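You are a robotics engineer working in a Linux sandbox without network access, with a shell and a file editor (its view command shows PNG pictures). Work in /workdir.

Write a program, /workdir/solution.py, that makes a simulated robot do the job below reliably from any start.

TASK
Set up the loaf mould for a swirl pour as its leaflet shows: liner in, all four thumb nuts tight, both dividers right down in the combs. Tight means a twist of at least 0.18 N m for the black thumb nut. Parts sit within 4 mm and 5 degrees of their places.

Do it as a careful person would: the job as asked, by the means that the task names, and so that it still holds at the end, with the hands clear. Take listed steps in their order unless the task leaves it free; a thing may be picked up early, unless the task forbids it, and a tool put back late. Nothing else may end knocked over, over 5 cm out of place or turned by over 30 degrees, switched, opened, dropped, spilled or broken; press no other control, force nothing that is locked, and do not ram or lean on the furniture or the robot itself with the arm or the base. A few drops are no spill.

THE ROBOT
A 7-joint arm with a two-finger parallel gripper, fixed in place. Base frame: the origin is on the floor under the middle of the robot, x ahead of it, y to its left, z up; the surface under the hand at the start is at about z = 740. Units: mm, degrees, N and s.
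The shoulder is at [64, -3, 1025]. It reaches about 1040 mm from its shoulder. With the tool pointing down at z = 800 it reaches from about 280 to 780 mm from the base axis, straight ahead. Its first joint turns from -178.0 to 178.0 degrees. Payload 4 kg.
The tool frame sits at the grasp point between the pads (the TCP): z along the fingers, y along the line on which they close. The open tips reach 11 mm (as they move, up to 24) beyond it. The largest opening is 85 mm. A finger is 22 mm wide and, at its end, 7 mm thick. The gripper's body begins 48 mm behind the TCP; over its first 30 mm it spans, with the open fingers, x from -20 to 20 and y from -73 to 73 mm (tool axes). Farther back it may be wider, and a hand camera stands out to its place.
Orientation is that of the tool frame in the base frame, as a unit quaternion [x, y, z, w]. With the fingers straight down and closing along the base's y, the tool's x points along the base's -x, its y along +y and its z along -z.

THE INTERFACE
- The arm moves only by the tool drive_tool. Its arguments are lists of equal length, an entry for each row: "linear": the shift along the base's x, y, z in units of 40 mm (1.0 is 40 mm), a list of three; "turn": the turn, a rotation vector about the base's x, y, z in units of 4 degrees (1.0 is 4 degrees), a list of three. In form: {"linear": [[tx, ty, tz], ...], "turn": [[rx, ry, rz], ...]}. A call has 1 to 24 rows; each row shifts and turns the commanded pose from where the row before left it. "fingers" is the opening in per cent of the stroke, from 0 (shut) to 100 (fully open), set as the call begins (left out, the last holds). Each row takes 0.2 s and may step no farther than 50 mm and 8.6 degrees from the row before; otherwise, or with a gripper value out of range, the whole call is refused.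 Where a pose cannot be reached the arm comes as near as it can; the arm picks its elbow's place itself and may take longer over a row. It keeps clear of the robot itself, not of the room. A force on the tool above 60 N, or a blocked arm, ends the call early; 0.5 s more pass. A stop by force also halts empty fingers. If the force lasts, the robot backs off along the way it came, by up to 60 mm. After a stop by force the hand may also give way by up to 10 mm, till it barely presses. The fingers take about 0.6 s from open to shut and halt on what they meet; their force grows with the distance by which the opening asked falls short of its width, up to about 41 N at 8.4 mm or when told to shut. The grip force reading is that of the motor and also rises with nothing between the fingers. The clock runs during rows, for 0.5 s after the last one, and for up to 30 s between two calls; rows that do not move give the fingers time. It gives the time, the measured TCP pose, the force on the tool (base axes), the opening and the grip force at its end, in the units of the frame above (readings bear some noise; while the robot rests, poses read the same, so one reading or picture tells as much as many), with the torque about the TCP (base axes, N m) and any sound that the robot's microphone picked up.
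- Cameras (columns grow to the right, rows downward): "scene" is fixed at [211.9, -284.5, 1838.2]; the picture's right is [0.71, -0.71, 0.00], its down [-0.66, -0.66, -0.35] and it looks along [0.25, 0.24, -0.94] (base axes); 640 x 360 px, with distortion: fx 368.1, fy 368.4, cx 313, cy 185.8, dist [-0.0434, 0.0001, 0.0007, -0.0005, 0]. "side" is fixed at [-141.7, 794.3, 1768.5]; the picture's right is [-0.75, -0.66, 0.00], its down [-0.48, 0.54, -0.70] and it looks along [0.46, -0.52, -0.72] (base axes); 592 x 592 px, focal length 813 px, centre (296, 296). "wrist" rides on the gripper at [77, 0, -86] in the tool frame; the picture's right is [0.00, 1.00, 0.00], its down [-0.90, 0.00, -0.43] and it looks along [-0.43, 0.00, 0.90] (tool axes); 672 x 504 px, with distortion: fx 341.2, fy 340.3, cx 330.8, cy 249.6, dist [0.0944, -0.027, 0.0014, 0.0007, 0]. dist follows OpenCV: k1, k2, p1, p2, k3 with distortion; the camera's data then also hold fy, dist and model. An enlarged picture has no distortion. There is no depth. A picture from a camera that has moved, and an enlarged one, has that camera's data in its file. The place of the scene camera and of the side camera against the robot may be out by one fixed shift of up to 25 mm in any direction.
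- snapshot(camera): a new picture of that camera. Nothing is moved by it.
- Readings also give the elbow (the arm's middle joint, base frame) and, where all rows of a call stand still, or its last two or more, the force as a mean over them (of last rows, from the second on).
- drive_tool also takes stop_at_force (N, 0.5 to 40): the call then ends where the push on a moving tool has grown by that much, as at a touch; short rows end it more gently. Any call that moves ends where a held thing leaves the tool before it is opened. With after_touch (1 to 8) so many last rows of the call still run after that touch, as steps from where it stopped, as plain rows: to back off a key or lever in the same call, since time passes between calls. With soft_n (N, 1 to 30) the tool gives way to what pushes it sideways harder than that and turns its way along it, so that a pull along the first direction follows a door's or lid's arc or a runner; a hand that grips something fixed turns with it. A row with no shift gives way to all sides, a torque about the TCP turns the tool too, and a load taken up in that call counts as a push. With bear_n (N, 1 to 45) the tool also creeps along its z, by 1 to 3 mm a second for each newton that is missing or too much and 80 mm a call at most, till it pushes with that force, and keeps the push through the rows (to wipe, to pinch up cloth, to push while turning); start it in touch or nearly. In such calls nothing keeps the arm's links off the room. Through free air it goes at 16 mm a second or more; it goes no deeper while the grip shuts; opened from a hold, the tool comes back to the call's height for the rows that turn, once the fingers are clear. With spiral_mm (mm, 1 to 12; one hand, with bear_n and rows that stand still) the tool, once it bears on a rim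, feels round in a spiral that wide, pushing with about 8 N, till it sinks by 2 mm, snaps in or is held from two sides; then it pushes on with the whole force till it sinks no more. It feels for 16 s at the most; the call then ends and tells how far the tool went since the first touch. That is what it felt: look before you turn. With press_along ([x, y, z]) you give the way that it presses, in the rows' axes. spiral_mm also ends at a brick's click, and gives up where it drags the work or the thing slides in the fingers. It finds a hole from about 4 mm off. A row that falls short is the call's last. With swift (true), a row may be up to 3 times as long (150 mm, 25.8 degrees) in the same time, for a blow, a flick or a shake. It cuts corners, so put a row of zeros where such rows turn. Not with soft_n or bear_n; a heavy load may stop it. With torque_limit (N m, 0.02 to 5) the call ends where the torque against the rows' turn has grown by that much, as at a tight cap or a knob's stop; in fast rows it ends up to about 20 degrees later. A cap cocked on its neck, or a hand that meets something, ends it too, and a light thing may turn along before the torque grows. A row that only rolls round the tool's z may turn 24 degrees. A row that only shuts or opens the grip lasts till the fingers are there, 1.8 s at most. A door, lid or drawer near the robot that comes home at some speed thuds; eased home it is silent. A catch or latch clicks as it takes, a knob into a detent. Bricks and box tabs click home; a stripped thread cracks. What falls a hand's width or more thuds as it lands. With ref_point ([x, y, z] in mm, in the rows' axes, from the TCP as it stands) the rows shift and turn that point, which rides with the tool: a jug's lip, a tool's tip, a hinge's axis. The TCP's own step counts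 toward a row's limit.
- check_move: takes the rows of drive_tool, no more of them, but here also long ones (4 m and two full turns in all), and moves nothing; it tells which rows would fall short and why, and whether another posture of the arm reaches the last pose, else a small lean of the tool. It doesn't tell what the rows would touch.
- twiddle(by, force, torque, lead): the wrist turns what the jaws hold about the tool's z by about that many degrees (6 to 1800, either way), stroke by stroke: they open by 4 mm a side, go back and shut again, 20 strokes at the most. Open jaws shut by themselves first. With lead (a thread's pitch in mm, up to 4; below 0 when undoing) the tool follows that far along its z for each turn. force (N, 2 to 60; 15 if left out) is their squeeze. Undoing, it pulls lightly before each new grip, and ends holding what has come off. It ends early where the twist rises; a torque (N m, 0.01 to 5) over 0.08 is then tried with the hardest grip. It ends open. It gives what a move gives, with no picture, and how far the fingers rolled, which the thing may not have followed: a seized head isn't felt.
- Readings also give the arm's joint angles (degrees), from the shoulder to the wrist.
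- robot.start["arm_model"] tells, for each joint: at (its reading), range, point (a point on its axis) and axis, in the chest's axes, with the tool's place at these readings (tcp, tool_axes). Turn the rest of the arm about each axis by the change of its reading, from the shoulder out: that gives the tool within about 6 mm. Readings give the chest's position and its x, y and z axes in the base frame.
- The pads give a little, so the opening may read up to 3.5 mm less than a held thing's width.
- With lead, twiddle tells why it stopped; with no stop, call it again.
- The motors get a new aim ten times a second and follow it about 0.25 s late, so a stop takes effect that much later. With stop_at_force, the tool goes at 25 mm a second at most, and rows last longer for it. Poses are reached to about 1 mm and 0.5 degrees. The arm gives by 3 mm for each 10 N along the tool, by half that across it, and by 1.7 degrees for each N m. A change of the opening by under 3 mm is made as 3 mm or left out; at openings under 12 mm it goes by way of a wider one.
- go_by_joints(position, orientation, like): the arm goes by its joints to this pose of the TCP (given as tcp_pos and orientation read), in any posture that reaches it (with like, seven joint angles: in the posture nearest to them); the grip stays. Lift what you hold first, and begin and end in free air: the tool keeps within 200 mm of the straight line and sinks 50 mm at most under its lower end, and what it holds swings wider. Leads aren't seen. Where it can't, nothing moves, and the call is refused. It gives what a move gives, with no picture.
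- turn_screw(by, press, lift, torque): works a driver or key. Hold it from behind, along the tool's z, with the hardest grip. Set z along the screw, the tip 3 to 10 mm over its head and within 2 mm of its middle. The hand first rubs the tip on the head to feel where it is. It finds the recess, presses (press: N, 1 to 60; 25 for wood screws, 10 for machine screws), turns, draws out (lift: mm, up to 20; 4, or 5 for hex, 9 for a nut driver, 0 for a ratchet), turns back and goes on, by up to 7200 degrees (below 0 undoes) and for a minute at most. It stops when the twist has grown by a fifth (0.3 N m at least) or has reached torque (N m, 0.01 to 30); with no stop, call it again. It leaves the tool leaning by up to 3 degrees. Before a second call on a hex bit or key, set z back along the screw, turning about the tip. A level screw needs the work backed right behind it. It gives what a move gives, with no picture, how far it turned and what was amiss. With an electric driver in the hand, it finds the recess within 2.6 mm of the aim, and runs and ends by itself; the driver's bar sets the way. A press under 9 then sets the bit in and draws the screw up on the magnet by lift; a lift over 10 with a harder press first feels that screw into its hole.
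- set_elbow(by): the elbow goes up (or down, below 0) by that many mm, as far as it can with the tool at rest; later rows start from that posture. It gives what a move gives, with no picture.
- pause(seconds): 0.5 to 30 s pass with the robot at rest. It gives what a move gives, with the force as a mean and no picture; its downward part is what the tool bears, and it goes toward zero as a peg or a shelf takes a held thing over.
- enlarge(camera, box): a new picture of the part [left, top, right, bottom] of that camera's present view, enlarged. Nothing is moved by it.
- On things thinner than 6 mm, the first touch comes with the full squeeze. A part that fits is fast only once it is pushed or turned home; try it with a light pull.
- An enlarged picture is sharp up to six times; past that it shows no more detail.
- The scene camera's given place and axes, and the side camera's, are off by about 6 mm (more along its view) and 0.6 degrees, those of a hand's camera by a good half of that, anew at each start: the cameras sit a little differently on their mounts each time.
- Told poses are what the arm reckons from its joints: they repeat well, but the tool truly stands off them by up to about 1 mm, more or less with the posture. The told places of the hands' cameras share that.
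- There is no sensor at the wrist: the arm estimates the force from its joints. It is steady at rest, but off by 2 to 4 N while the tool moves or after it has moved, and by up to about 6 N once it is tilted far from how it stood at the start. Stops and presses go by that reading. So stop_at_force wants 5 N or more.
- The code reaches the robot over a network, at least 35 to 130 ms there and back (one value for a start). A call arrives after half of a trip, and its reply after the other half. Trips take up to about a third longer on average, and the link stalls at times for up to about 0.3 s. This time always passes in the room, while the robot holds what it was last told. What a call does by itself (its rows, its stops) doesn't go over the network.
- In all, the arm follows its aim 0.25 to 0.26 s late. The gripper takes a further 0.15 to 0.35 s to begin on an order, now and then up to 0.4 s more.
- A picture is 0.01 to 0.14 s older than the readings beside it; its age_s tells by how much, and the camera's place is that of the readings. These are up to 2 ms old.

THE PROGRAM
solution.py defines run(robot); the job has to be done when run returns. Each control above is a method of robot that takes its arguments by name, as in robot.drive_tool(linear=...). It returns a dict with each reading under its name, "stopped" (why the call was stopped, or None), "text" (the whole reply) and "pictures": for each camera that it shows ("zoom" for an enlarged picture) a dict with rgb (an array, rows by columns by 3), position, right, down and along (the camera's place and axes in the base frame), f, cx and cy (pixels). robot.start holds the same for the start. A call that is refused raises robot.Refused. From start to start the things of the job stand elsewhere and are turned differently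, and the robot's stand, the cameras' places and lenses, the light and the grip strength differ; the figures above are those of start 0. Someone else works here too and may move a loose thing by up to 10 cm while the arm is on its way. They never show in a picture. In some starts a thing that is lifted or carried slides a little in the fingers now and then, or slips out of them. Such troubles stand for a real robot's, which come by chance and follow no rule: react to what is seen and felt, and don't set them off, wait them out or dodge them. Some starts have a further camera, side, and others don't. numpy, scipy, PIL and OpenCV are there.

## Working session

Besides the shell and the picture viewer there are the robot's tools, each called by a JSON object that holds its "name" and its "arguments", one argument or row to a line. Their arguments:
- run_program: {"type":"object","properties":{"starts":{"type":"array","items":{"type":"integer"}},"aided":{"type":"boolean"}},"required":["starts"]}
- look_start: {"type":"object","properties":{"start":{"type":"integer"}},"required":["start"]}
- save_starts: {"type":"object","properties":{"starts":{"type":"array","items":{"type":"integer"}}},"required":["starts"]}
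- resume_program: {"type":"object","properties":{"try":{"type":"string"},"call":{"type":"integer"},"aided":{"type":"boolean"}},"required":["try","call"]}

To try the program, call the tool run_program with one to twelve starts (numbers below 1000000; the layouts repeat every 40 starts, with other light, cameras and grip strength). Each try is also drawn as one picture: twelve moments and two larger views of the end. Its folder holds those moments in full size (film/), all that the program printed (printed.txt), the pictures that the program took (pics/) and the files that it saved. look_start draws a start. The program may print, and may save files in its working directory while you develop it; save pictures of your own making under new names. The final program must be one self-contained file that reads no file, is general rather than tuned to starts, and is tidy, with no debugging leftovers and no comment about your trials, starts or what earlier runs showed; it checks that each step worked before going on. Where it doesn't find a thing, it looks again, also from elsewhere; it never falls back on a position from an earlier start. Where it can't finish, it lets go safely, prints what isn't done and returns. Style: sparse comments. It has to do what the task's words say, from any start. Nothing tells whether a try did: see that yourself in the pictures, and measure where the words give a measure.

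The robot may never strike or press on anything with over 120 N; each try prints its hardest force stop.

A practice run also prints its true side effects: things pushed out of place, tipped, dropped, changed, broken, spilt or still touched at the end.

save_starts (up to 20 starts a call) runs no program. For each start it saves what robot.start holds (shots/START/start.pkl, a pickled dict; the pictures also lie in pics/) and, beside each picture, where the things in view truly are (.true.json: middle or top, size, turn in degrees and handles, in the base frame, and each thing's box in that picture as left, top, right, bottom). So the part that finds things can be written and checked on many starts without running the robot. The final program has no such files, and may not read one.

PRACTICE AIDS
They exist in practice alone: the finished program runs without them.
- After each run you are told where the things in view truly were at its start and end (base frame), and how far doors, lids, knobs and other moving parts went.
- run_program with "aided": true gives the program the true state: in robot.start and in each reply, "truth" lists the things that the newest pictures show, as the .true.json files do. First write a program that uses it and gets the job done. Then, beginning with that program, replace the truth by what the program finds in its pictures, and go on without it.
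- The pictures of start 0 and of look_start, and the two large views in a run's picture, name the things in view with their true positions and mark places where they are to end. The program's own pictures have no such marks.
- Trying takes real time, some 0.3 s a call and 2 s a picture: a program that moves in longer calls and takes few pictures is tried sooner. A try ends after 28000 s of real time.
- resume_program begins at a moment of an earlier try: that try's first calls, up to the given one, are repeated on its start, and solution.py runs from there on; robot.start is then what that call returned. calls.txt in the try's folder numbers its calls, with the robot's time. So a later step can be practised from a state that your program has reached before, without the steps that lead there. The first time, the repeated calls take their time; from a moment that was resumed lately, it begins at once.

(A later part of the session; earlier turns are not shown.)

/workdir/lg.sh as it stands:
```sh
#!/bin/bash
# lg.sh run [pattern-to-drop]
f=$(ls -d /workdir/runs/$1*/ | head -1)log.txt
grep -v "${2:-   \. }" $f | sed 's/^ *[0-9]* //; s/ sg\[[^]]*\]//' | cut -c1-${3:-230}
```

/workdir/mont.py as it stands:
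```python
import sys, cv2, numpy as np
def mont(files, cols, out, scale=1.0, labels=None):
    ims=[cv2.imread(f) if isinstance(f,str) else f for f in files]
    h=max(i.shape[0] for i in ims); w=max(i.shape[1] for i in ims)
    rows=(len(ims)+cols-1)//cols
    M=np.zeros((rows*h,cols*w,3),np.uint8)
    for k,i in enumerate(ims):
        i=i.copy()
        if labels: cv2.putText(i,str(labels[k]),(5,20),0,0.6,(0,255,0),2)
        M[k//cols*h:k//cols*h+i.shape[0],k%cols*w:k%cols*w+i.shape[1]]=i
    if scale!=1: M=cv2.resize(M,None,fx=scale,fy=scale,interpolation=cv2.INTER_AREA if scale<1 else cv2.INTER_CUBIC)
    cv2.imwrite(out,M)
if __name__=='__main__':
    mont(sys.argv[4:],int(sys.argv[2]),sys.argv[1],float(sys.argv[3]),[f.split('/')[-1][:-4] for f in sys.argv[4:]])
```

```bash
cd /workdir && ./lg.sh 026_start21 NOTHING 200 | sed -n '/^#173/,/^#223/p' | grep -v 'size comb' | sed 's/ j -\?[0-9].* -\?[0-9]* stopped/ stopped/; s/ j -\?[0-9][-0-9 ]*$//' ; ./lg.sh 026_start16 NOTHING 200 | sed -n '/^#206/,/^#243/p' | grep -v 'size comb'| sed 's/ j -\?[0-9].* -\?[0-9]* stopped/ stopped/; s/ j -\?[0-9][-0-9 ]*$//'
```

```text
#173    . drive 3 [ 6.43 18.86  1.02] {} t 267.5 p 463.4 -155.1 915.8 F -0.9 1.1 0.2 M -0.12 -0.16 -0.16 g 50.8 37.7
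#176    . drive 2 [ -0.65   0.04 -28.66] {} t 269.9 p 463.2 -154.3 886.8 F -1.0 -0.6 0.6 M 0.2 -0.07 -0.06 g 50.8 37.6
#178 REL [-0.4  -0.27 34.12][ 0.22  0.15 -0.1 ]
#179    . drive 1 [-0.39 -0.33 -2.07] {} t 272.0 p 462.9 -155.4 884.8 F 0.7 -1.5 0.7 M 0.3 0.08 -0.06 g 50.8 37.3
#180    . drive 9 [  0.01   0.67 -33.67] {'stop_at_force': 8} t 274.4 p 463.7 -154.4 861.0 F 0.4 -0.8 2.8 M 0.13 0.11 -0.04 g 50.8 37.6 stopped in row 9: the force on the too
#180 height 7.943503182447344
#181    . drive 20 [0. 0. 0.] {'bear_n': 18, 'press_along': [0, 0, -1]} t 279.0 p 463.4 -154.3 860.8 F -1.0 -0.9 17.3 M -0.02 0.37 -0.03 g 50.8 38.3
#181 height push 7.827479150276886
#182    . drive 3 [ 0.    0.   40.17] {} t 280.2 p 462.4 -154.3 892.8 F 1.0 0.1 -0.6 M -0.01 0.13 -0.06 g 50.8 37.7
#185    . drive 1 [ 0.48 -0.26 -5.32] {} t 282.4 p 463.2 -154.8 887.2 F 0.2 -2.1 -0.8 M 0.4 0.02 -0.21 g 50.8 37.5
#187 REL [-0.54  0.26 34.28][-0.04  0.15  0.38]
#188    . drive 1 [-0.43  0.25 -2.29] {} t 284.6 p 462.1 -154.5 884.8 F 1.0 -0.3 0.7 M 0.03 0.17 -0.08 g 50.8 37.9
#189    . drive 9 [  0.66  -0.05 -33.79] {'stop_at_force': 8} t 287.2 p 463.1 -154.8 856.3 F 1.4 0.5 1.2 M 0.01 0.26 -0.01 g 50.8 37.9 stopped in row 9: the force on the tool
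#189 height 3.2590556316615107
#190    . drive 20 [0. 0. 0.] {'bear_n': 18, 'press_along': [0, 0, -1]} t 291.8 p 463.5 -154.8 856.1 F -2.1 1.3 17.3 M -0.04 0.42 -0.03 g 50.8 37.6
#190 height push 3.1425241939854516
#191    . drive 3 [ 0.    0.   44.86] {} t 293.0 p 463.4 -154.6 892.9 F -0.4 1.2 -0.1 M -0.06 -0.17 -0.11 g 50.8 38.0
#194    . drive 1 [-0.47 -0.3  -5.52] {} t 295.1 p 462.7 -154.9 887.2 F 0.1 -0.6 1.6 M 0.2 -0.07 0.01 g 50.8 37.8
#196 REL [ 0.06  0.42 34.36][0.33 0.12 0.33]
#197    . drive 1 [ 0.15  0.37 -2.28] {} t 297.3 p 463.1 -154.1 884.8 F -0.6 0.4 1.1 M -0.03 -0.04 -0.1 g 50.8 37.8
#198    . drive 9 [ -0.27  -0.53 -33.98] {'stop_at_force': 8} t 300.0 p 463.0 -154.8 856.4 F -1.1 1.6 3.4 M -0.24 -0.15 -0.06 g 50.8 37.8 stopped in row 9: the force on the t
#198 height 3.518649163003289
#199    . drive 20 [0. 0. 0.] {'bear_n': 18, 'press_along': [0, 0, -1]} t 304.6 p 463.4 -155.1 856.2 F -4.4 2.0 18.6 M -0.3 0.15 -0.08 g 50.8 37.9
#199 height push 3.4017652784717
#200    . drive 3 [ 0.   0.  44.6] {} t 305.8 p 463.0 -155.0 894.5 F 1.6 -0.2 1.8 M 0.08 0.26 -0.09 g 50.8 37.8
#203    . drive 1 [ 0.15  0.04 -7.29] {} t 308.0 p 463.2 -155.0 886.9 F 1.1 -0.1 0.6 M 0.02 0.22 0.07 g 50.8 37.9
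#205 REL [-0.33  0.33 33.9 ][-0.07  0.13  0.3 ]
#206    . drive 1 [-0.24  0.34 -1.92] {} t 310.2 p 463.3 -154.9 884.2 F 1.2 0.8 1.5 M -0.06 0.14 -0.12 g 50.8 38.2
#207    . drive 9 [ -0.47   0.24 -33.42] {'stop_at_force': 8} t 312.8 p 462.8 -154.7 856.3 F 0.1 0.7 1.8 M -0.02 0.04 -0.12 g 50.8 38.2 stopped in row 9: the force on the too
#207 height 3.5355127029215225
#208    . drive 20 [0. 0. 0.] {'bear_n': 18, 'press_along': [0, 0, -1]} t 317.4 p 463.3 -154.7 856.3 F -1.2 1.0 17.4 M -0.08 0.23 -0.09 g 50.8 37.7
#208 height push 3.6468718745719997
#209    . drive 3 [ 0.    0.   44.35] {} t 318.6 p 462.4 -154.6 893.0 F 1.6 -0.4 0.7 M 0.1 0.25 -0.09 g 50.8 37.3
#212    . drive 1 [ 1.75 -0.3  -5.82] {} t 320.8 p 464.0 -155.2 886.5 F 0.6 1.6 1.2 M -0.16 0.01 -0.02 g 50.8 37.4
#214 REL [-0.72  0.42 34.73][ 0.25 -0.03  0.49]
#215    . drive 1 [-0.63  0.35 -2.67] {} t 322.9 p 463.1 -154.6 884.6 F 1.1 0.7 -0.9 M -0.06 0.18 -0.15 g 50.8 38.1
#216    . drive 9 [  0.34  -0.05 -33.87] {'stop_at_force': 8} t 325.1 p 463.6 -154.9 860.0 F -0.4 -0.1 2.1 M 0.12 0.03 -0.11 g 50.8 38.2 stopped in row 8: the force on the to
#216 height 7.315985493280877
#217    . drive 20 [0. 0. 0.] {'bear_n': 18, 'press_along': [0, 0, -1]} t 329.7 p 463.6 -155.1 852.5 F -4.2 1.7 18.2 M -0.31 0.2 -0.05 g 50.8 37.7
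#217 height push -0.016710729302161553
#218    . drive 1 [0 0 0] {'fingers': 77.64705882352942} t 331.5 p 463.6 -154.9 852.5 F 1.3 0.7 1.0 M -0.08 0.12 0.0 g 65.6 0.2
#219    . drive 3 [ 0.  0. 30.] {} t 332.7 p 463.2 -154.7 875.5 F 1.4 0.7 -1.3 M 0.09 0.19 -0.09 g 65.6 0.1
#220    . drive 2 [ 0.  0. 60.] {'fingers': 100} t 333.8 p 463.2 -154.6 935.3 F 0.5 0.1 2.4 M 0.06 0.0 -0.1 g 85.2 0.1
#222 placed comb [-0.18  0.13 -0.09][ 0.09 -0.03 -0.15] [463.68 -168.44 842.26 y-177.51 t0.10] sh0.96/0.97/133
#222 SAVE done6 222
#223    . go_by 0  {} t 338.1 p 560.0 -359.9 1089.9 F 1.3 -0.9 1.8 M 0.19 0.26 -0.07 g 85.2 0.0
#206 REL [ 0.07 -0.25 34.14][ 0.37  0.09 -0.02]
#207    . drive 1 [-0.05  0.32 -2.04] {} t 327.9 p 478.6 -13.6 885.5 F 3.0 -0.9 0.4 M 0.16 0.39 -0.19 g 50.8 37.9
#208    . drive 9 [  0.55  -1.08 -33.74] {'stop_at_force': 8} t 330.4 p 479.6 -14.6 861.4 F 1.4 0.3 4.3 M 0.13 0.48 -0.21 g 50.8 38.0 stopped in row 9: the force on the tool
#208 height 7.688973942738528
#209    . drive 20 [0. 0. 0.] {'bear_n': 18, 'press_along': [0, 0, -1]} t 335.0 p 479.2 -14.7 856.3 F -4.3 1.1 16.9 M 0.2 0.09 0.06 g 50.8 38.0
#209 height push 2.7074818685059796
#210    . drive 4 [ 0.    0.   45.29] {} t 336.4 p 479.4 -14.8 894.2 F 1.0 1.4 0.3 M -0.28 0.18 -0.2 g 50.8 37.8
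#213    . drive 1 [ 1.33  0.37 -6.65] {} t 338.7 p 480.6 -14.3 887.1 F 0.3 0.7 -0.8 M -0.05 -0.02 0.02 g 50.8 37.2
#215 REL [ 0.14  0.15 33.56][-0.21 -1.45  0.16]
#216    . drive 1 [ 0.05 -0.19 -1.64] {} t 341.0 p 480.8 -14.5 885.6 F 0.9 1.4 -1.0 M -0.3 0.13 -0.05 g 50.8 38.0
#217    . drive 9 [ -0.13  -0.08 -34.44] {'stop_at_force': 8} t 343.5 p 481.2 -14.4 861.1 F 0.4 0.1 0.9 M 0.01 0.13 -0.03 g 50.8 38.0 stopped in row 9: the force on the tool
#217 height 7.9481790656305975
#218    . drive 20 [0. 0. 0.] {'bear_n': 18, 'press_along': [0, 0, -1]} t 348.2 p 481.4 -14.5 860.9 F -1.4 -0.1 17.0 M 0.28 0.29 0.03 g 50.8 37.7
#218 height push 7.891208322993947
#219    . drive 3 [ 0.    0.   40.11] {} t 349.4 p 480.8 -14.7 892.4 F 2.8 1.0 0.1 M -0.09 0.39 -0.09 g 50.8 37.9
#222    . drive 1 [-0.2   0.01 -4.98] {} t 351.7 p 480.6 -14.3 887.0 F 1.5 0.1 0.9 M -0.03 0.17 -0.17 g 50.8 37.6
#224 REL [-0.06 -0.08 34.26][-0.05 -0.37  0.2 ]
#225    . drive 1 [ 0.08  0.07 -2.28] {} t 354.0 p 481.0 -14.4 884.9 F 1.8 0.5 0.6 M 0.04 0.18 -0.04 g 50.8 38.0
#226    . drive 9 [ -0.01   0.18 -33.98] {'stop_at_force': 8} t 356.5 p 480.2 -14.3 858.6 F 1.7 0.2 -1.9 M 0.26 0.33 -0.13 g 50.8 37.6 stopped in row 9: the force on the too
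#226 height 5.688570668533487
#227    . drive 20 [0. 0. 0.] {'bear_n': 18, 'press_along': [0, 0, -1]} t 361.2 p 480.7 -14.7 855.7 F -3.7 -0.2 14.4 M 0.5 0.08 -0.05 g 50.8 37.8
#227 height push 2.9300589639015158
#228    . drive 4 [ 0.    0.   45.07] {} t 362.6 p 480.5 -14.8 893.7 F 2.1 2.7 0.8 M -0.47 0.42 -0.22 g 50.8 38.1
#231    . drive 1 [ 1.65  0.15 -6.28] {} t 365.0 p 482.5 -14.8 886.9 F 0.8 2.6 1.1 M -0.37 0.09 -0.12 g 50.8 37.9
#233 REL [ 0.51 -0.25 33.93][-1.   -2.12  0.41]
#234    . drive 1 [-0.27  0.1  -2.27] {} t 367.5 p 482.5 -14.6 885.5 F 0.7 1.0 1.5 M -0.16 -0.06 -0.14 g 50.8 37.5
#235    . drive 9 [ -0.46  -0.39 -35.07] {'stop_at_force': 8} t 370.2 p 481.0 -14.4 855.3 F -0.8 0.1 1.0 M 0.04 -0.16 -0.16 g 50.8 37.7 stopped in row 9: the force on the too
#235 height 2.8246901992321227
#236    . drive 20 [0. 0. 0.] {'bear_n': 18, 'press_along': [0, 0, -1]} t 374.8 p 482.4 -14.0 851.3 F -0.4 1.5 16.6 M 0.18 0.48 -0.04 g 50.8 38.0
#236 height push -1.0770879179094521
#237    . drive 1 [0 0 0] {'fingers': 77.64705882352942} t 376.9 p 482.4 -14.1 851.2 F 1.4 0.6 0.9 M -0.23 0.23 -0.12 g 66.1 0.1
#238    . drive 3 [ 0.  0. 30.] {} t 378.1 p 481.1 -14.6 874.3 F 1.6 -0.5 1.1 M 0.01 0.22 -0.2 g 66.1 0.1
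#239    . drive 2 [ 0.  0. 60.] {'fingers': 100} t 379.6 p 481.0 -14.5 934.3 F 2.3 1.8 0.7 M -0.26 0.2 -0.17 g 85.3 0.2
#241 placed comb [ 1.06  0.8  -0.51][ 0.13  0.03 -0.66] [481.57 0.10 843.26 y-5.10 t0.15] sh0.99/1.00/145
#241 SAVE done7 241
#242    . go_by 0  {} t 385.4 p 560.2 -360.3 1089.6 F 1.4 0.3 0.6 M -0.24 0.3 -0.21 g 85.3 0.1
#245    . go_by 0  {} t 388.4 p 380.0 -420.7 1089.9 F 2.7 1.0 0.3 M -0.21 0.49 -0.12 g 85.3 0.1
#248    . go_by 0  {} t 391.5 p 420.7 -360.1 1090.1 F 0.8 1.4 -0.2 M -0.26 0.05 0.1 g 85.3 0.1
#251    . go_by 0  {} t 394.8 p 490.1 -440.0 1089.9 F 0.5 -1.1 0.9 M 0.03 0.04 -0.03 g 85.3 0.0
#253 board [449.48 -454.36 751.78 y3.14 t0.07] sh0.95/0.95/377
#253 spots [ 350. -594.  757.] [ 566. -580.  757.] [ 518. -584.  757.] [ 422. -578.  757.] [-1.05 -0.87 -0.86 -0.71]
#254    . go_by 0  {} t 401.2 p 426.6 -521.2 912.2 F -0.3 -1.3 -0.3 M -0.07 -0.02 -0.12 g 85.3 0.1
#257    . go_by 0  {} t 405.1 p 246.2 -609.4 912.6 F 3.7 -0.1 -1.0 M -0.07 0.42 -0.45 g 85.3 0.0
#259 nut [346.69 -604.96 753.99 y-97.27 t89.87] sh0.93/0.94/133
#259 plan [15.  82.5  5.   0. ] 1.5 slant 11 [-70.  68.   0.  43. -11.  74. -17.]
#260    . go_by 0  {} t 412.1 p 339.5 -606.0 910.4 F 2.2 -0.1 1.4 M -0.07 0.35 0.13 g 85.3 0.2
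#261    . drive 3 [  -0.35    0.32 -108.96] {} t 413.4 p 339.7 -606.0 801.3 F 1.9 0.3 1.3 M -0.07 0.44 -0.13 g 85.3 0.0
#262    . drive 1 [0 0 0] {'fingers': 57.64705882352941} t 414.6 p 339.6 -605.5 801.5 F 1.3 0.1 0.5 M -0.03 0.2 0.02 g 49.3 0.1
#264 hover [0.44 0.53 0.01][ 0.17 -0.32  3.41] [347.17 -604.98 753.50 y-94.01 t89.54] sh0.96/0.95/52
#265    . drive 1 [  2.23   1.75 -14.54] {'fingers': 43.529411764705884} t 417.5 p 341.6 -604.0 786.6 F 1.9 0.4 1.8 M -0.25 0.42 0.04 g 37.1 0.0
#266    . drive 1 [  2.53   2.43 -14.44] {'stop_at_force': 10} t 418.7 p 343.9 -602.2 772.9 F 0.4 1.7 2.6 M -0.32 0.23 -0.07 g 37.1 0.0
#267    . drive 1 [0 0 0] {'fingers': 0.0} t 419.9 p 344.0 -601.4 772.6 F 1.1 2.7 3.2 M -0.55 0.21 -0.19 g 26.7 37.5
#268    . drive 4 [ 0.  0. 30.] {} t 421.4 p 344.1 -601.7 802.3 F 0.8 2.1 -0.9 M -0.26 0.2 -0.08 g 26.7 37.2
#270 held [-0.16  0.18  0.71][-0.49 -0.08 -0.79] [347.41 -605.63 783.63 y-97.73 t89.80] sh1.00/1.00/36
#270 lay slant 65 tilt 18 [ -30.25   79.73    0.     49.01   45.19  100.8  -142.37]
#271    . drive 4 [ -1.08   2.91 147.88] {} t 424.3 p 342.1 -598.5 950.6 F -0.4 0.8 1.0 M -0.31 0.08 -0.06 g 26.7 37.8
#272    . go_by 0  {} t 433.5 p 366.2 -427.9 950.3 F 0.3 2.9 -1.4 M -0.11 0.1 0.13 g 26.7 38.5
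#273    . drive 5 [  -0.7     0.15 -166.12] {} t 435.2 p 366.0 -428.0 783.9 F 1.9 1.4 0.0 M -0.19 0.21 -0.41 g 26.7 37.7
#274    . drive 3 [ -0.5    0.25 -11.72] {'stop_at_force': 10} t 436.4 p 364.9 -428.3 772.3 F 1.3 1.6 -1.5 M -0.27 0.3 -0.13 g 26.7 37.6
#275    . drive 1 [0 0 0] {'fingers': 43.529411764705884} t 437.6 p 365.0 -428.0 771.9 F 1.3 2.0 -1.1 M -0.3 0.31 -0.1 g 36.5 0.1
#276    . drive 3 [21.4   7.54 10.5 ] {} t 438.9 p 386.6 -420.4 782.6 F -0.1 1.9 -0.9 M -0.19 0.04 -0.09 g 36.5 0.1
#277    . drive 5 [  0.     0.   167.38] {} t 440.5 p 386.3 -420.0 950.5 F -0.3 2.4 -1.4 M -0.23 0.2 0.0 g 36.5 0.0
#278    . go_by 0  {} t 446.5 p 414.8 -353.0 950.0 F 1.1 0.2 -0.2 M -0.18 0.07 -0.21 g 36.5 0.0
#279    . drive 1 [ -0.67   0.65 -29.8 ] {} t 447.4 p 414.8 -352.1 920.0 F 3.0 1.0 -1.1 M -0.31 0.37 -0.32 g 36.5 0.0
#282    . go_by 0  {} t 452.5 p 248.0 -463.0 920.2 F 1.0 -0.9 -1.4 M -0.1 0.14 -0.11 g 36.5 0.2
#284 nut [351.02 -432.64 766.47 y26.60 t0.21] sh0.99/0.98/92
#284 plan [285.   0.   5.   0.] 1.5 slant 0 [-56.  46.   0.  90.   0.  44.   7.]
#285    . go_by 0  {} t 458.8 p 351.4 -432.1 909.2 F 0.9 0.7 0.4 M -0.12 0.17 -0.19 g 36.5 0.0
#286    . drive 3 [ -0.37   0.07 -99.  ] {} t 460.1 p 351.3 -432.8 810.0 F 0.9 1.3 1.2 M -0.27 0.11 -0.04 g 36.5 0.0
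#287    . drive 1 [0 0 0] {'fingers': 57.64705882352941} t 461.3 p 351.2 -432.6 810.6 F 0.6 0.8 1.6 M -0.24 0.03 -0.06 g 49.6 0.1
#289 hover [ 0.4  -0.3   0.55][ 0.14 -0.12  5.74] [351.51 -432.72 767.02 y32.33 t0.08] sh1.00/1.00/52
#290    . drive 1 [  0.26   0.41 -15.79] {'fingers': 43.529411764705884} t 464.2 p 351.4 -432.2 795.4 F 2.3 1.0 -1.5 M -0.18 0.41 -0.12 g 36.5 0.0
#291    . drive 1 [ -0.07  -0.03 -15.59] {'stop_at_force': 10} t 465.4 p 350.9 -431.8 779.7 F 3.0 1.6 1.4 M -0.29 0.45 -0.11 g 36.5 0.0
#292    . drive 1 [0 0 0] {'fingers': 0.0} t 466.7 p 350.9 -431.8 780.1 F 3.2 1.7 1.8 M -0.28 0.45 -0.12 g 27.5 37.7
#293    . drive 4 [ 0.  0. 30.] {} t 468.1 p 350.7 -431.9 809.6 F 2.4 -0.4 -0.7 M 0.03 0.43 -0.23 g 27.5 38.2
#295 held [0.12 0.23 0.78][ 0.14 -0.26  6.48] [351.63 -432.59 796.07 y32.98 t0.15] sh1.00/1.00/39
#296    . drive 3 [  0.     0.   100.85] {} t 471.6 p 350.8 -432.3 909.3 F 2.7 0.2 1.9 M 0.0 0.37 -0.24 g 27.5 37.0
#297    . go_by 0  {} t 473.7 p 517.3 -274.0 909.2 F 1.9 -0.4 0.8 M 0.03 0.31 -0.12 g 27.5 38.0
#298    . drive 1 [-0.91  0.34 -8.48] {} t 475.3 p 515.9 -273.8 901.7 F 1.1 0.5 2.1 M -0.03 0.16 -0.07 g 27.5 37.9
#300 held [ 0.01 -0.04  0.05][-0.08 -0.24  0.52] [516.47 -274.26 888.79 y56.27 t0.17] sh1.00/1.00/39
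#301   mould [ 0.43 -0.   -0.74][-0.03  0.02  0.07] 0.66/235
#301 REL [-1.09  0.56 30.77][0.1  0.15 0.64]
#302    . drive 1 [  1.04   0.57 -11.77] {} t 477.9 p 517.2 -273.5 889.7 F 0.7 2.6 0.8 M -0.37 0.1 -0.15 g 27.5 37.8
#304 held [ 0.    0.01 -0.01][ 0.07 -0.06 -0.12] [517.76 -273.81 877.03 y55.66 t0.36] sh1.00/1.00/39
#305   mould [-0.06 -0.03  0.09][ 0.   -0.01  0.06] 0.67/220
#305 REL [ 0.03 -0.03 18.85][-0.03 -0.35 -0.03]
#306    . drive 1 [ 0.01  0.05 -1.85] {} t 480.6 p 517.3 -273.1 888.5 F 1.3 2.8 -0.2 M -0.55 0.18 -0.2 g 27.5 38.3
#307    . drive 8 [ -0.29  -0.15 -14.45] {'stop_at_force': 6} t 482.9 p 517.5 -273.6 877.9 F 0.8 1.8 1.7 M -0.42 0.0 -0.11 g 27.5 37.7 stopped in row 8: the force on the tool chan
#307 height 6.847069698337748
#309 held [-0.   -0.08  0.16][-0.05 -0.   -0.18] [517.83 -274.21 864.91 y55.48 t0.12] sh1.00/1.00/39
#310    . drive 1 [0 0 0] {'fingers': 43.529411764705884} t 485.7 p 517.5 -273.6 877.9 F 0.8 2.2 1.4 M -0.47 0.07 -0.12 g 37.7 0.0
#311    . drive 3 [ 0.14  0.17 25.  ] {} t 487.1 p 516.9 -272.9 902.3 F 1.6 0.7 1.7 M 0.05 0.21 -0.28 g 37.7 0.1
#311 SAVE nut-135_-58 311
#312    . drive 1 [0.  0.  7.8] {} t 488.6 p 517.3 -273.0 909.3 F 1.9 0.4 2.1 M -0.02 0.47 -0.15 g 37.7 0.1
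#313    . go_by 0  {} t 491.5 p 517.9 -274.1 909.2 F 1.0 0.3 1.9 M -0.17 0.13 0.0 g 37.7 0.0
#314    . drive 1 [-0.03  0.76 -6.94] {} t 493.1 p 518.0 -272.9 903.4 F 0.7 -0.3 2.0 M 0.04 0.0 0.0 g 37.7 0.0
#316   mould [0.07 0.18 0.22][ 0.02  0.   -0.05] 0.65/165
#317 on rod (-135.0, -58.0) [ 0.26 -0.58  6.53] [517.70 -274.35 864.83 y0.84 t0.31] sh0.98/0.96/52
#318    . drive 1 [ -0.37  -1.01 -26.46] {'stop_at_force': 12} t 496.6 p 517.0 -274.0 876.1 F 1.7 0.6 0.0 M -0.09 0.25 -0.15 g 37.7 0.1
#319    . twidd 0  {'by': 1800.0, 'force': 15, 'torque': 0.1, 'lead': 1.0} t 560.4 p 517.5 -274.4 873.7 F 1.5 0.4 0.1 M -0.02 0.08 -0.14 g 41.5 0.0 j -2 48 55 85 -42 69 -161 fingers rolled: 960.0 stro
#319 turned 2135.075535329419 0.1 960.0 6 None
#320    . drive 1 [ 0.  0. 25.] {} t 561.4 p 516.9 -274.9 898.9 F 1.7 0.3 -0.2 M 0.07 0.16 -0.2 g 41.5 0.1
#321    . drive 1 [ 0.    0.   11.14] {} t 562.2 p 517.0 -274.4 909.9 F 2.3 -0.5 -1.4 M 0.1 0.35 0.0 g 41.5 0.2
#322    . go_by 0  {} t 570.7 p 620.2 -490.5 912.2 F 2.1 0.2 1.7 M -0.14 0.39 -0.24 g 41.5 0.0
#325    . go_by 0  {} t 574.0 p 469.7 -621.6 912.4 F 1.7 0.8 0.7 M -0.18 0.23 -0.21 g 41.5 0.0
#327 nut [565.56 -585.72 756.95 y-69.42 t23.87] sh0.92/0.83/98
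#327 plan [345.   37.5   1.    7. ] 1.5 slant 14 [-46.  75.   0.  26.   9.  68. -41.]
#328    . go_by 0  {} t 580.9 p 553.7 -567.2 909.8 F 1.6 1.3 1.8 M -0.06 0.2 -0.3 g 41.5 0.1
#329    . drive 3 [  10.77  -10.37 -104.59] {} t 582.1 p 565.0 -578.1 807.4 F 0.4 1.5 2.4 M -0.16 0.03 -0.12 g 41.5 0.1
#330    . drive 1 [0 0 0] {'fingers': 57.64705882352941} t 583.3 p 563.9 -577.2 805.5 F 1.1 0.6 0.1 M -0.11 0.1 -0.09 g 49.6 0.1
#332 hover [-0.05  0.32  0.44][-0.01 -0.09 -0.18] [565.86 -585.75 757.41 y-69.60 t23.77] sh0.86/0.79/36
#333    . drive 1 [  1.17  -3.86 -14.93] {'fingers': 43.529411764705884} t 586.2 p 565.5 -581.2 790.6 F 0.8 0.1 -0.1 M -0.14 0.1 -0.12 g 36.5 0.0
#334    . drive 1 [ -0.03  -3.37 -14.61] {'stop_at_force': 10} t 587.5 p 565.7 -584.9 775.7 F 0.1 0.8 -0.3 M -0.27 -0.06 -0.02 g 36.5 0.0
#335    . drive 1 [0 0 0] {'fingers': 0.0} t 588.8 p 565.7 -584.9 775.7 F 0.2 0.5 0.2 M -0.25 -0.03 -0.01 g 26.1 37.6
#336    . drive 4 [ 0.  0. 30.] {} t 591.0 p 565.8 -584.5 804.6 F 1.2 -0.3 0.0 M -0.09 -0.01 -0.12 g 26.1 37.8
#338 held [0.13 0.44 0.19][ 0.12  0.23 16.85] [566.28 -585.43 786.24 y-52.69 t24.18] sh0.96/0.96/28
#338 lay slant 38 tilt 0 [-78.13  51.68   0.    92.87 -48.65  53.39 134.34]
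#339    . drive 4 [-23.34  24.02 145.21] {} t 593.9 p 542.0 -560.3 949.5 F -0.6 1.8 0.0 M -0.29 -0.11 -0.04 g 26.1 37.6
#340    . go_by 0  {} t 603.6 p 342.1 -437.2 949.6 F 2.5 0.7 1.2 M -0.27 0.45 0.04 g 26.1 37.4
#341    . drive 4 [   0.08    0.73 -153.6 ] {} t 605.0 p 342.5 -437.1 796.0 F 2.8 1.0 2.7 M -0.37 0.65 0.06 g 26.1 37.6
#342    . drive 4 [ -0.32   0.63 -12.  ] {'stop_at_force': 10} t 606.5 p 342.0 -435.7 784.6 F 3.0 -0.2 3.6 M -0.08 0.73 0.03 g 26.1 38.3
#343    . drive 1 [0 0 0] {'fingers': 43.529411764705884} t 607.7 p 342.0 -435.7 784.6 F 3.0 -0.2 3.6 M -0.08 0.73 0.03 g 36.8 0.1
#344    . drive 3 [-14.15  -5.18  19.95] {} t 608.9 p 327.6 -440.6 804.5 F 3.4 1.2 -0.4 M -0.27 0.46 0.0 g 36.8 0.1
#345    . drive 4 [  0.     0.   145.51] {} t 610.5 p 327.5 -440.5 950.4 F 3.0 1.0 0.3 M -0.35 0.33 0.05 g 36.8 0.0
#346    . go_by 0  {} t 615.9 p 248.1 -462.3 950.7 F 2.6 0.5 -1.5 M -0.19 0.18 -0.28 g 36.8 0.0
#347    . drive 1 [ -0.04   0.47 -33.03] {} t 616.7 p 248.5 -462.2 916.9 F 1.9 1.0 0.4 M -0.31 0.25 -0.26 g 36.8 0.2
#350    . go_by 0  {} t 621.9 p 414.3 -351.7 917.4 F 1.3 -0.1 1.9 M -0.14 0.13 -0.22 g 36.8 0.1
#352 nut [349.03 -432.83 766.77 y-1.95 t0.39] sh0.99/0.98/90
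#352 plan [315.   0.   5.   0.] 1.5 slant 0 [-56.  46.   0.  91.   0.  43.   9.]
#353    . go_by 0  {} t 628.2 p 349.5 -432.3 909.6 F 2.5 1.7 1.4 M -0.36 0.33 -0.17 g 36.8 0.1
#354    . drive 3 [ -0.62   0.24 -99.53] {} t 629.6 p 348.5 -431.9 809.9 F 0.1 -0.6 1.9 M 0.21 -0.11 -0.01 g 36.8 0.0
#355    . drive 1 [0 0 0] {'fingers': 57.64705882352941} t 630.8 p 348.5 -432.3 811.1 F -0.3 -1.0 1.6 M 0.29 -0.12 -0.1 g 48.7 0.2
#357 hover [ 0.31 -0.02  0.27][ 0.19 -0.01 -0.29] [349.34 -432.86 767.04 y-2.24 t0.20] sh1.00/1.00/52
#358    . drive 1 [  0.97  -0.25 -15.38] {'fingers': 43.529411764705884} t 633.6 p 349.9 -432.3 795.1 F 1.1 -0.6 2.4 M 0.11 0.17 -0.23 g 36.8 0.1
#359    . drive 1 [ -0.45  -0.25 -14.48] {'stop_at_force': 10} t 634.9 p 349.1 -432.6 780.5 F 1.8 1.1 1.6 M -0.15 0.23 -0.09 g 36.8 0.0
#360    . drive 1 [0 0 0] {'fingers': 0.0} t 636.1 p 349.2 -432.6 780.6 F 1.7 1.1 1.7 M -0.16 0.23 -0.09 g 28.1 38.0
#361    . drive 4 [ 0.  0. 30.] {} t 637.5 p 349.0 -432.6 810.6 F 1.1 1.9 1.1 M -0.26 0.04 -0.2 g 28.1 37.7
#363 held [-0.42  0.51 -0.01][ 0.11  0.28 -0.35] [349.26 -432.73 796.69 y-2.35 t0.49] sh1.00/1.00/39
#364    . drive 3 [ 0.    0.   99.75] {} t 640.4 p 349.0 -432.9 911.2 F 2.2 2.2 1.3 M -0.45 0.24 -0.14 g 28.1 37.7
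#365    . go_by 0  {} t 642.2 p 402.5 -265.6 910.4 F 3.0 -0.4 1.5 M 0.16 0.4 -0.19 g 28.1 37.5
#366    . drive 1 [-1.    0.72 -9.68] {} t 643.1 p 400.6 -264.5 899.9 F 3.1 -0.6 2.8 M -0.07 0.41 -0.09 g 28.1 37.7
#368 held [-0.08  0.09 -0.21][0.19 0.02 0.15] [400.90 -264.36 886.66 y-4.22 t0.35] sh1.00/1.00/39
#369   mould [-0.19 -0.61 -0.24][ 0.    0.03 -0.1 ] 0.79/298
#369 REL [-1.31  0.53 28.52][0.38 0.04 0.24]
#370    . drive 1 [ 1.26 -0.55 -9.51] {} t 645.7 p 402.3 -265.1 890.8 F 2.3 0.3 1.5 M -0.18 0.33 0.03 g 28.1 37.9
#372 held [ 0.04 -0.04  0.07][ 0.01 -0.06 -0.  ] [402.55 -265.04 877.39 y-4.72 t0.33] sh1.00/1.00/39
#373   mould [ 0.04 -0.08  0.  ][-0.01 -0.01  0.03] 0.78/260
#373 REL [ 0.25  0.09 19.17][-0.29  0.1  -0.29]
#374    . drive 1 [-0.28 -0.14 -2.18] {} t 648.4 p 401.3 -265.2 888.6 F 3.1 1.3 0.4 M -0.21 0.43 -0.08 g 28.1 37.6
#375    . drive 7 [  0.72  -0.04 -13.68] {'stop_at_force': 6} t 650.5 p 401.6 -265.4 878.4 F 0.6 1.9 0.9 M -0.3 0.13 -0.2 g 28.1 38.0 stopped in row 7: the force on the tool c
#375 height 6.4778784310120585
#377 held [ 0.06 -0.04  0.15][-0.32 -0.08 -0.14] [401.99 -265.53 864.88 y-4.73 t0.25] sh0.97/0.98/39
#378    . drive 1 [0 0 0] {'fingers': 43.529411764705884} t 653.3 p 401.9 -265.3 878.4 F 1.5 1.8 0.7 M -0.32 0.23 -0.21 g 36.8 0.1
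#379    . drive 3 [-0.07  0.09 25.  ] {} t 654.6 p 401.8 -265.3 903.5 F 2.7 1.3 -0.3 M -0.32 0.39 -0.19 g 36.8 0.1
#379 SAVE nut-135_58 379
#380    . drive 1 [0.   0.   6.46] {} t 655.4 p 401.8 -265.3 909.5 F 2.5 0.2 -0.5 M -0.15 0.39 -0.02 g 36.8 0.1
#381    . go_by 0  {} t 659.1 p 402.3 -265.2 909.7 F 3.6 0.4 1.0 M 0.04 0.52 -0.09 g 36.8 0.0
#382    . drive 1 [-0.52  0.84 -7.55] {} t 659.9 p 401.3 -263.8 902.2 F 3.9 -0.2 2.2 M -0.01 0.59 -0.08 g 36.8 0.0
#384   mould [-0.02  0.66  0.25][ 0.02 -0.04 -0.03] 0.78/210
#385 on rod (-135.0, 58.0) [ 0.   -0.33  6.88] [401.59 -265.36 865.18 y-5.24 t0.21] sh0.96/0.96/52
#386    . drive 1 [  0.01  -0.47 -25.54] {'stop_at_force': 12} t 663.4 p 401.8 -264.4 876.6 F 2.4 0.9 1.8 M -0.19 0.3 -0.17 g 36.8 0.1
#387    . twidd 0  {'by': 1800.0, 'force': 15, 'torque': 0.1, 'lead': 1.0} t 728.4 p 401.9 -265.1 875.2 F 2.4 -0.2 -0.2 M -0.03 0.28 -0.09 g 40.9 0.0 j 4 43 68 105 -45 64 -169 fingers rolled: 980.0 st
#387 turned 2261.154203474429 0.1 980.0 6 None
#388    . drive 1 [ 0.  0. 25.] {} t 729.2 p 401.5 -264.5 901.1 F 2.2 -0.1 -0.3 M 0.11 0.37 -0.18 g 40.9 0.1
#388 SAVE down-135 388
#389    . drive 1 [0.   0.   8.72] {} t 730.0 p 401.5 -264.3 909.0 F 0.5 -0.3 -1.1 M -0.01 -0.01 -0.14 g 40.9 0.1
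#390    . go_by 0  {} t 741.6 p 517.5 -273.7 910.4 F 1.5 2.3 -0.3 M -0.48 0.31 -0.16 g 40.9 0.1
#391    . drive 1 [ -0.44   0.45 -13.75] {} t 742.4 p 517.1 -274.0 897.0 F 1.8 1.4 -0.6 M -0.28 0.26 -0.09 g 40.9 0.1
#393   mould [-0.61  0.4  -0.11][-0.02  0.02 -0.93] 0.09/153
#394 on rod (-135.0, -58.0) [ 0.01 -0.    1.3 ] [514.51 -275.34 859.51 y-0.31 t0.28] sh0.17/0.16/52
#394 TROUBLE a thumb nut is not on its rod
```

```bash
cd /workdir && python3 mont.py v/a.jpg 2 0.7 runs/026_start21/n293_0.jpg runs/026_start21/n293_1.jpg; ./lg.sh 026_start21 | sed -n '/^#311/,$p' | grep -v 'mould\|REL\|held' | cut -c1-140 | head -30
```

```text
#311 nut [508.50 -435.39 766.35 y3.63 t0.21] sh1.00/1.00/92
#311 plan [315.   0.   5.   0.] 1.5 slant 0 [-44.  57.   0.  64.  -0.  59.   3.]
#316 hover [-0.2  -0.38  0.08][ 0.08  0.15 -0.54] [508.33 -435.78 766.43 y3.09 t0.06] sh0.98/0.97/52
#334 height 6.778925271244347
#338 SAVE nut-135_-58 338
#344 on rod (-135.0, -58.0) [-0.28 -0.32  7.52] [521.93 -165.73 865.01 y3.79 t0.14] sh0.94/0.94/52
#346 turned 2490.225510634463 0.1 960.0 6 None
#354 nut [442.37 -475.93 766.29 y-7.20 t0.18] sh0.97/0.97/92
#354 plan [315.   0.   5.   0.] 1.5 slant 0 [-51.  56.   0.  67.  -0.  57.  -1.]
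#359 hover [ 0.02 -0.22  0.09][-0.03  0.03 -0.19] [442.36 -476.15 766.38 y-7.39 t0.18] sh0.96/0.96/52
#377 height 6.72011439186754
#381 SAVE nut-135_58 381
#387 on rod (-135.0, 58.0) [ 0.14 -0.63  6.81] [404.89 -171.05 864.13 y1.95 t0.25] sh0.98/0.99/52
#389 turned 2237.212003089411 0.1 990.0 6 None
#390 SAVE down-135 390
#396 on rod (-135.0, -58.0) [ 0.1  -0.03 -0.15] [520.89 -165.61 857.58 y6.85 t0.26] sh0.35/0.33/52
#396 TROUBLE a thumb nut is not on its rod
```

View /workdir/v/a.jpg

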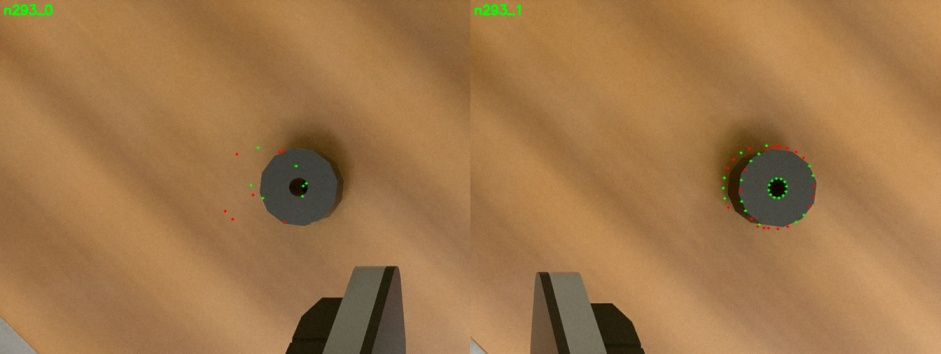

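```bash
cd /workdir && grep -l -i 'size divider\|placed divider' runs/*/log.txt; for f in $(grep -l -i 'size divider\|placed divider' runs/*/log.txt); do echo $f; sed -n '/hover divider/,$p' $f | grep 'REL\|height\|placed\|TROUBLE\|size div' | cut -c1-130 | head -24; done; ls v | head -100 | tr '\n' ' '
```

```text
runs/019_start0/log.txt
runs/019_start0/log.txt
  212 #231 size divider grip [-45.04   0.07  -9.08][0.   0.56 0.08] 0.89/0.83/18 base [474.70 -34.06 760.03 y84.49 t0.06] sh0.89/0
  218 #234 size divider grip [-45.13   0.08  -9.05][0.   0.55 0.08] 0.83/0.75/18 base [474.65 -34.24 760.14 y84.50 t0.06] sh0.89/0
  218 #234 REL [-0.12 -0.37 86.17][0.03 0.04 0.24]
  231 #236 height 1.066483363845208
  241 #241 placed divider [-0.31 -0.27  0.34][-0.    0.09 -0.1 ] [485.77 -34.77 863.31 y84.57 t0.05] sh1.00/1.00/58 sg[0.23 0.08 0
  275 #257 size divider grip [-45.94   0.08  -9.05][-0.   -0.16  0.08] 1.00/1.00/18 base [474.97 -34.25 760.18 y84.45 t0.04] sh0.8
  281 #260 size divider grip [-45.97   0.1   -9.02][-0.   -0.11  0.07] 1.00/1.00/18 base [474.99 -34.26 760.20 y84.42 t0.05] sh0.8
  281 #260 REL [ 0.17 -0.71 86.39][ 0.19 -0.31  0.46]
  295 #262 height 0.7837751236583728
  305 #267 placed divider [ 0.22 -0.29  0.43][-0.    0.13 -0.13] [466.16 -32.51 863.50 y84.56 t0.04] sh1.00/1.00/58 sg[0.24 0.08 0
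a.jpg a.png b.png c.png cal0.pkl cal1.pkl cal21.pkl cal26.pkl m1.png m2.png no.png nz.png 
```

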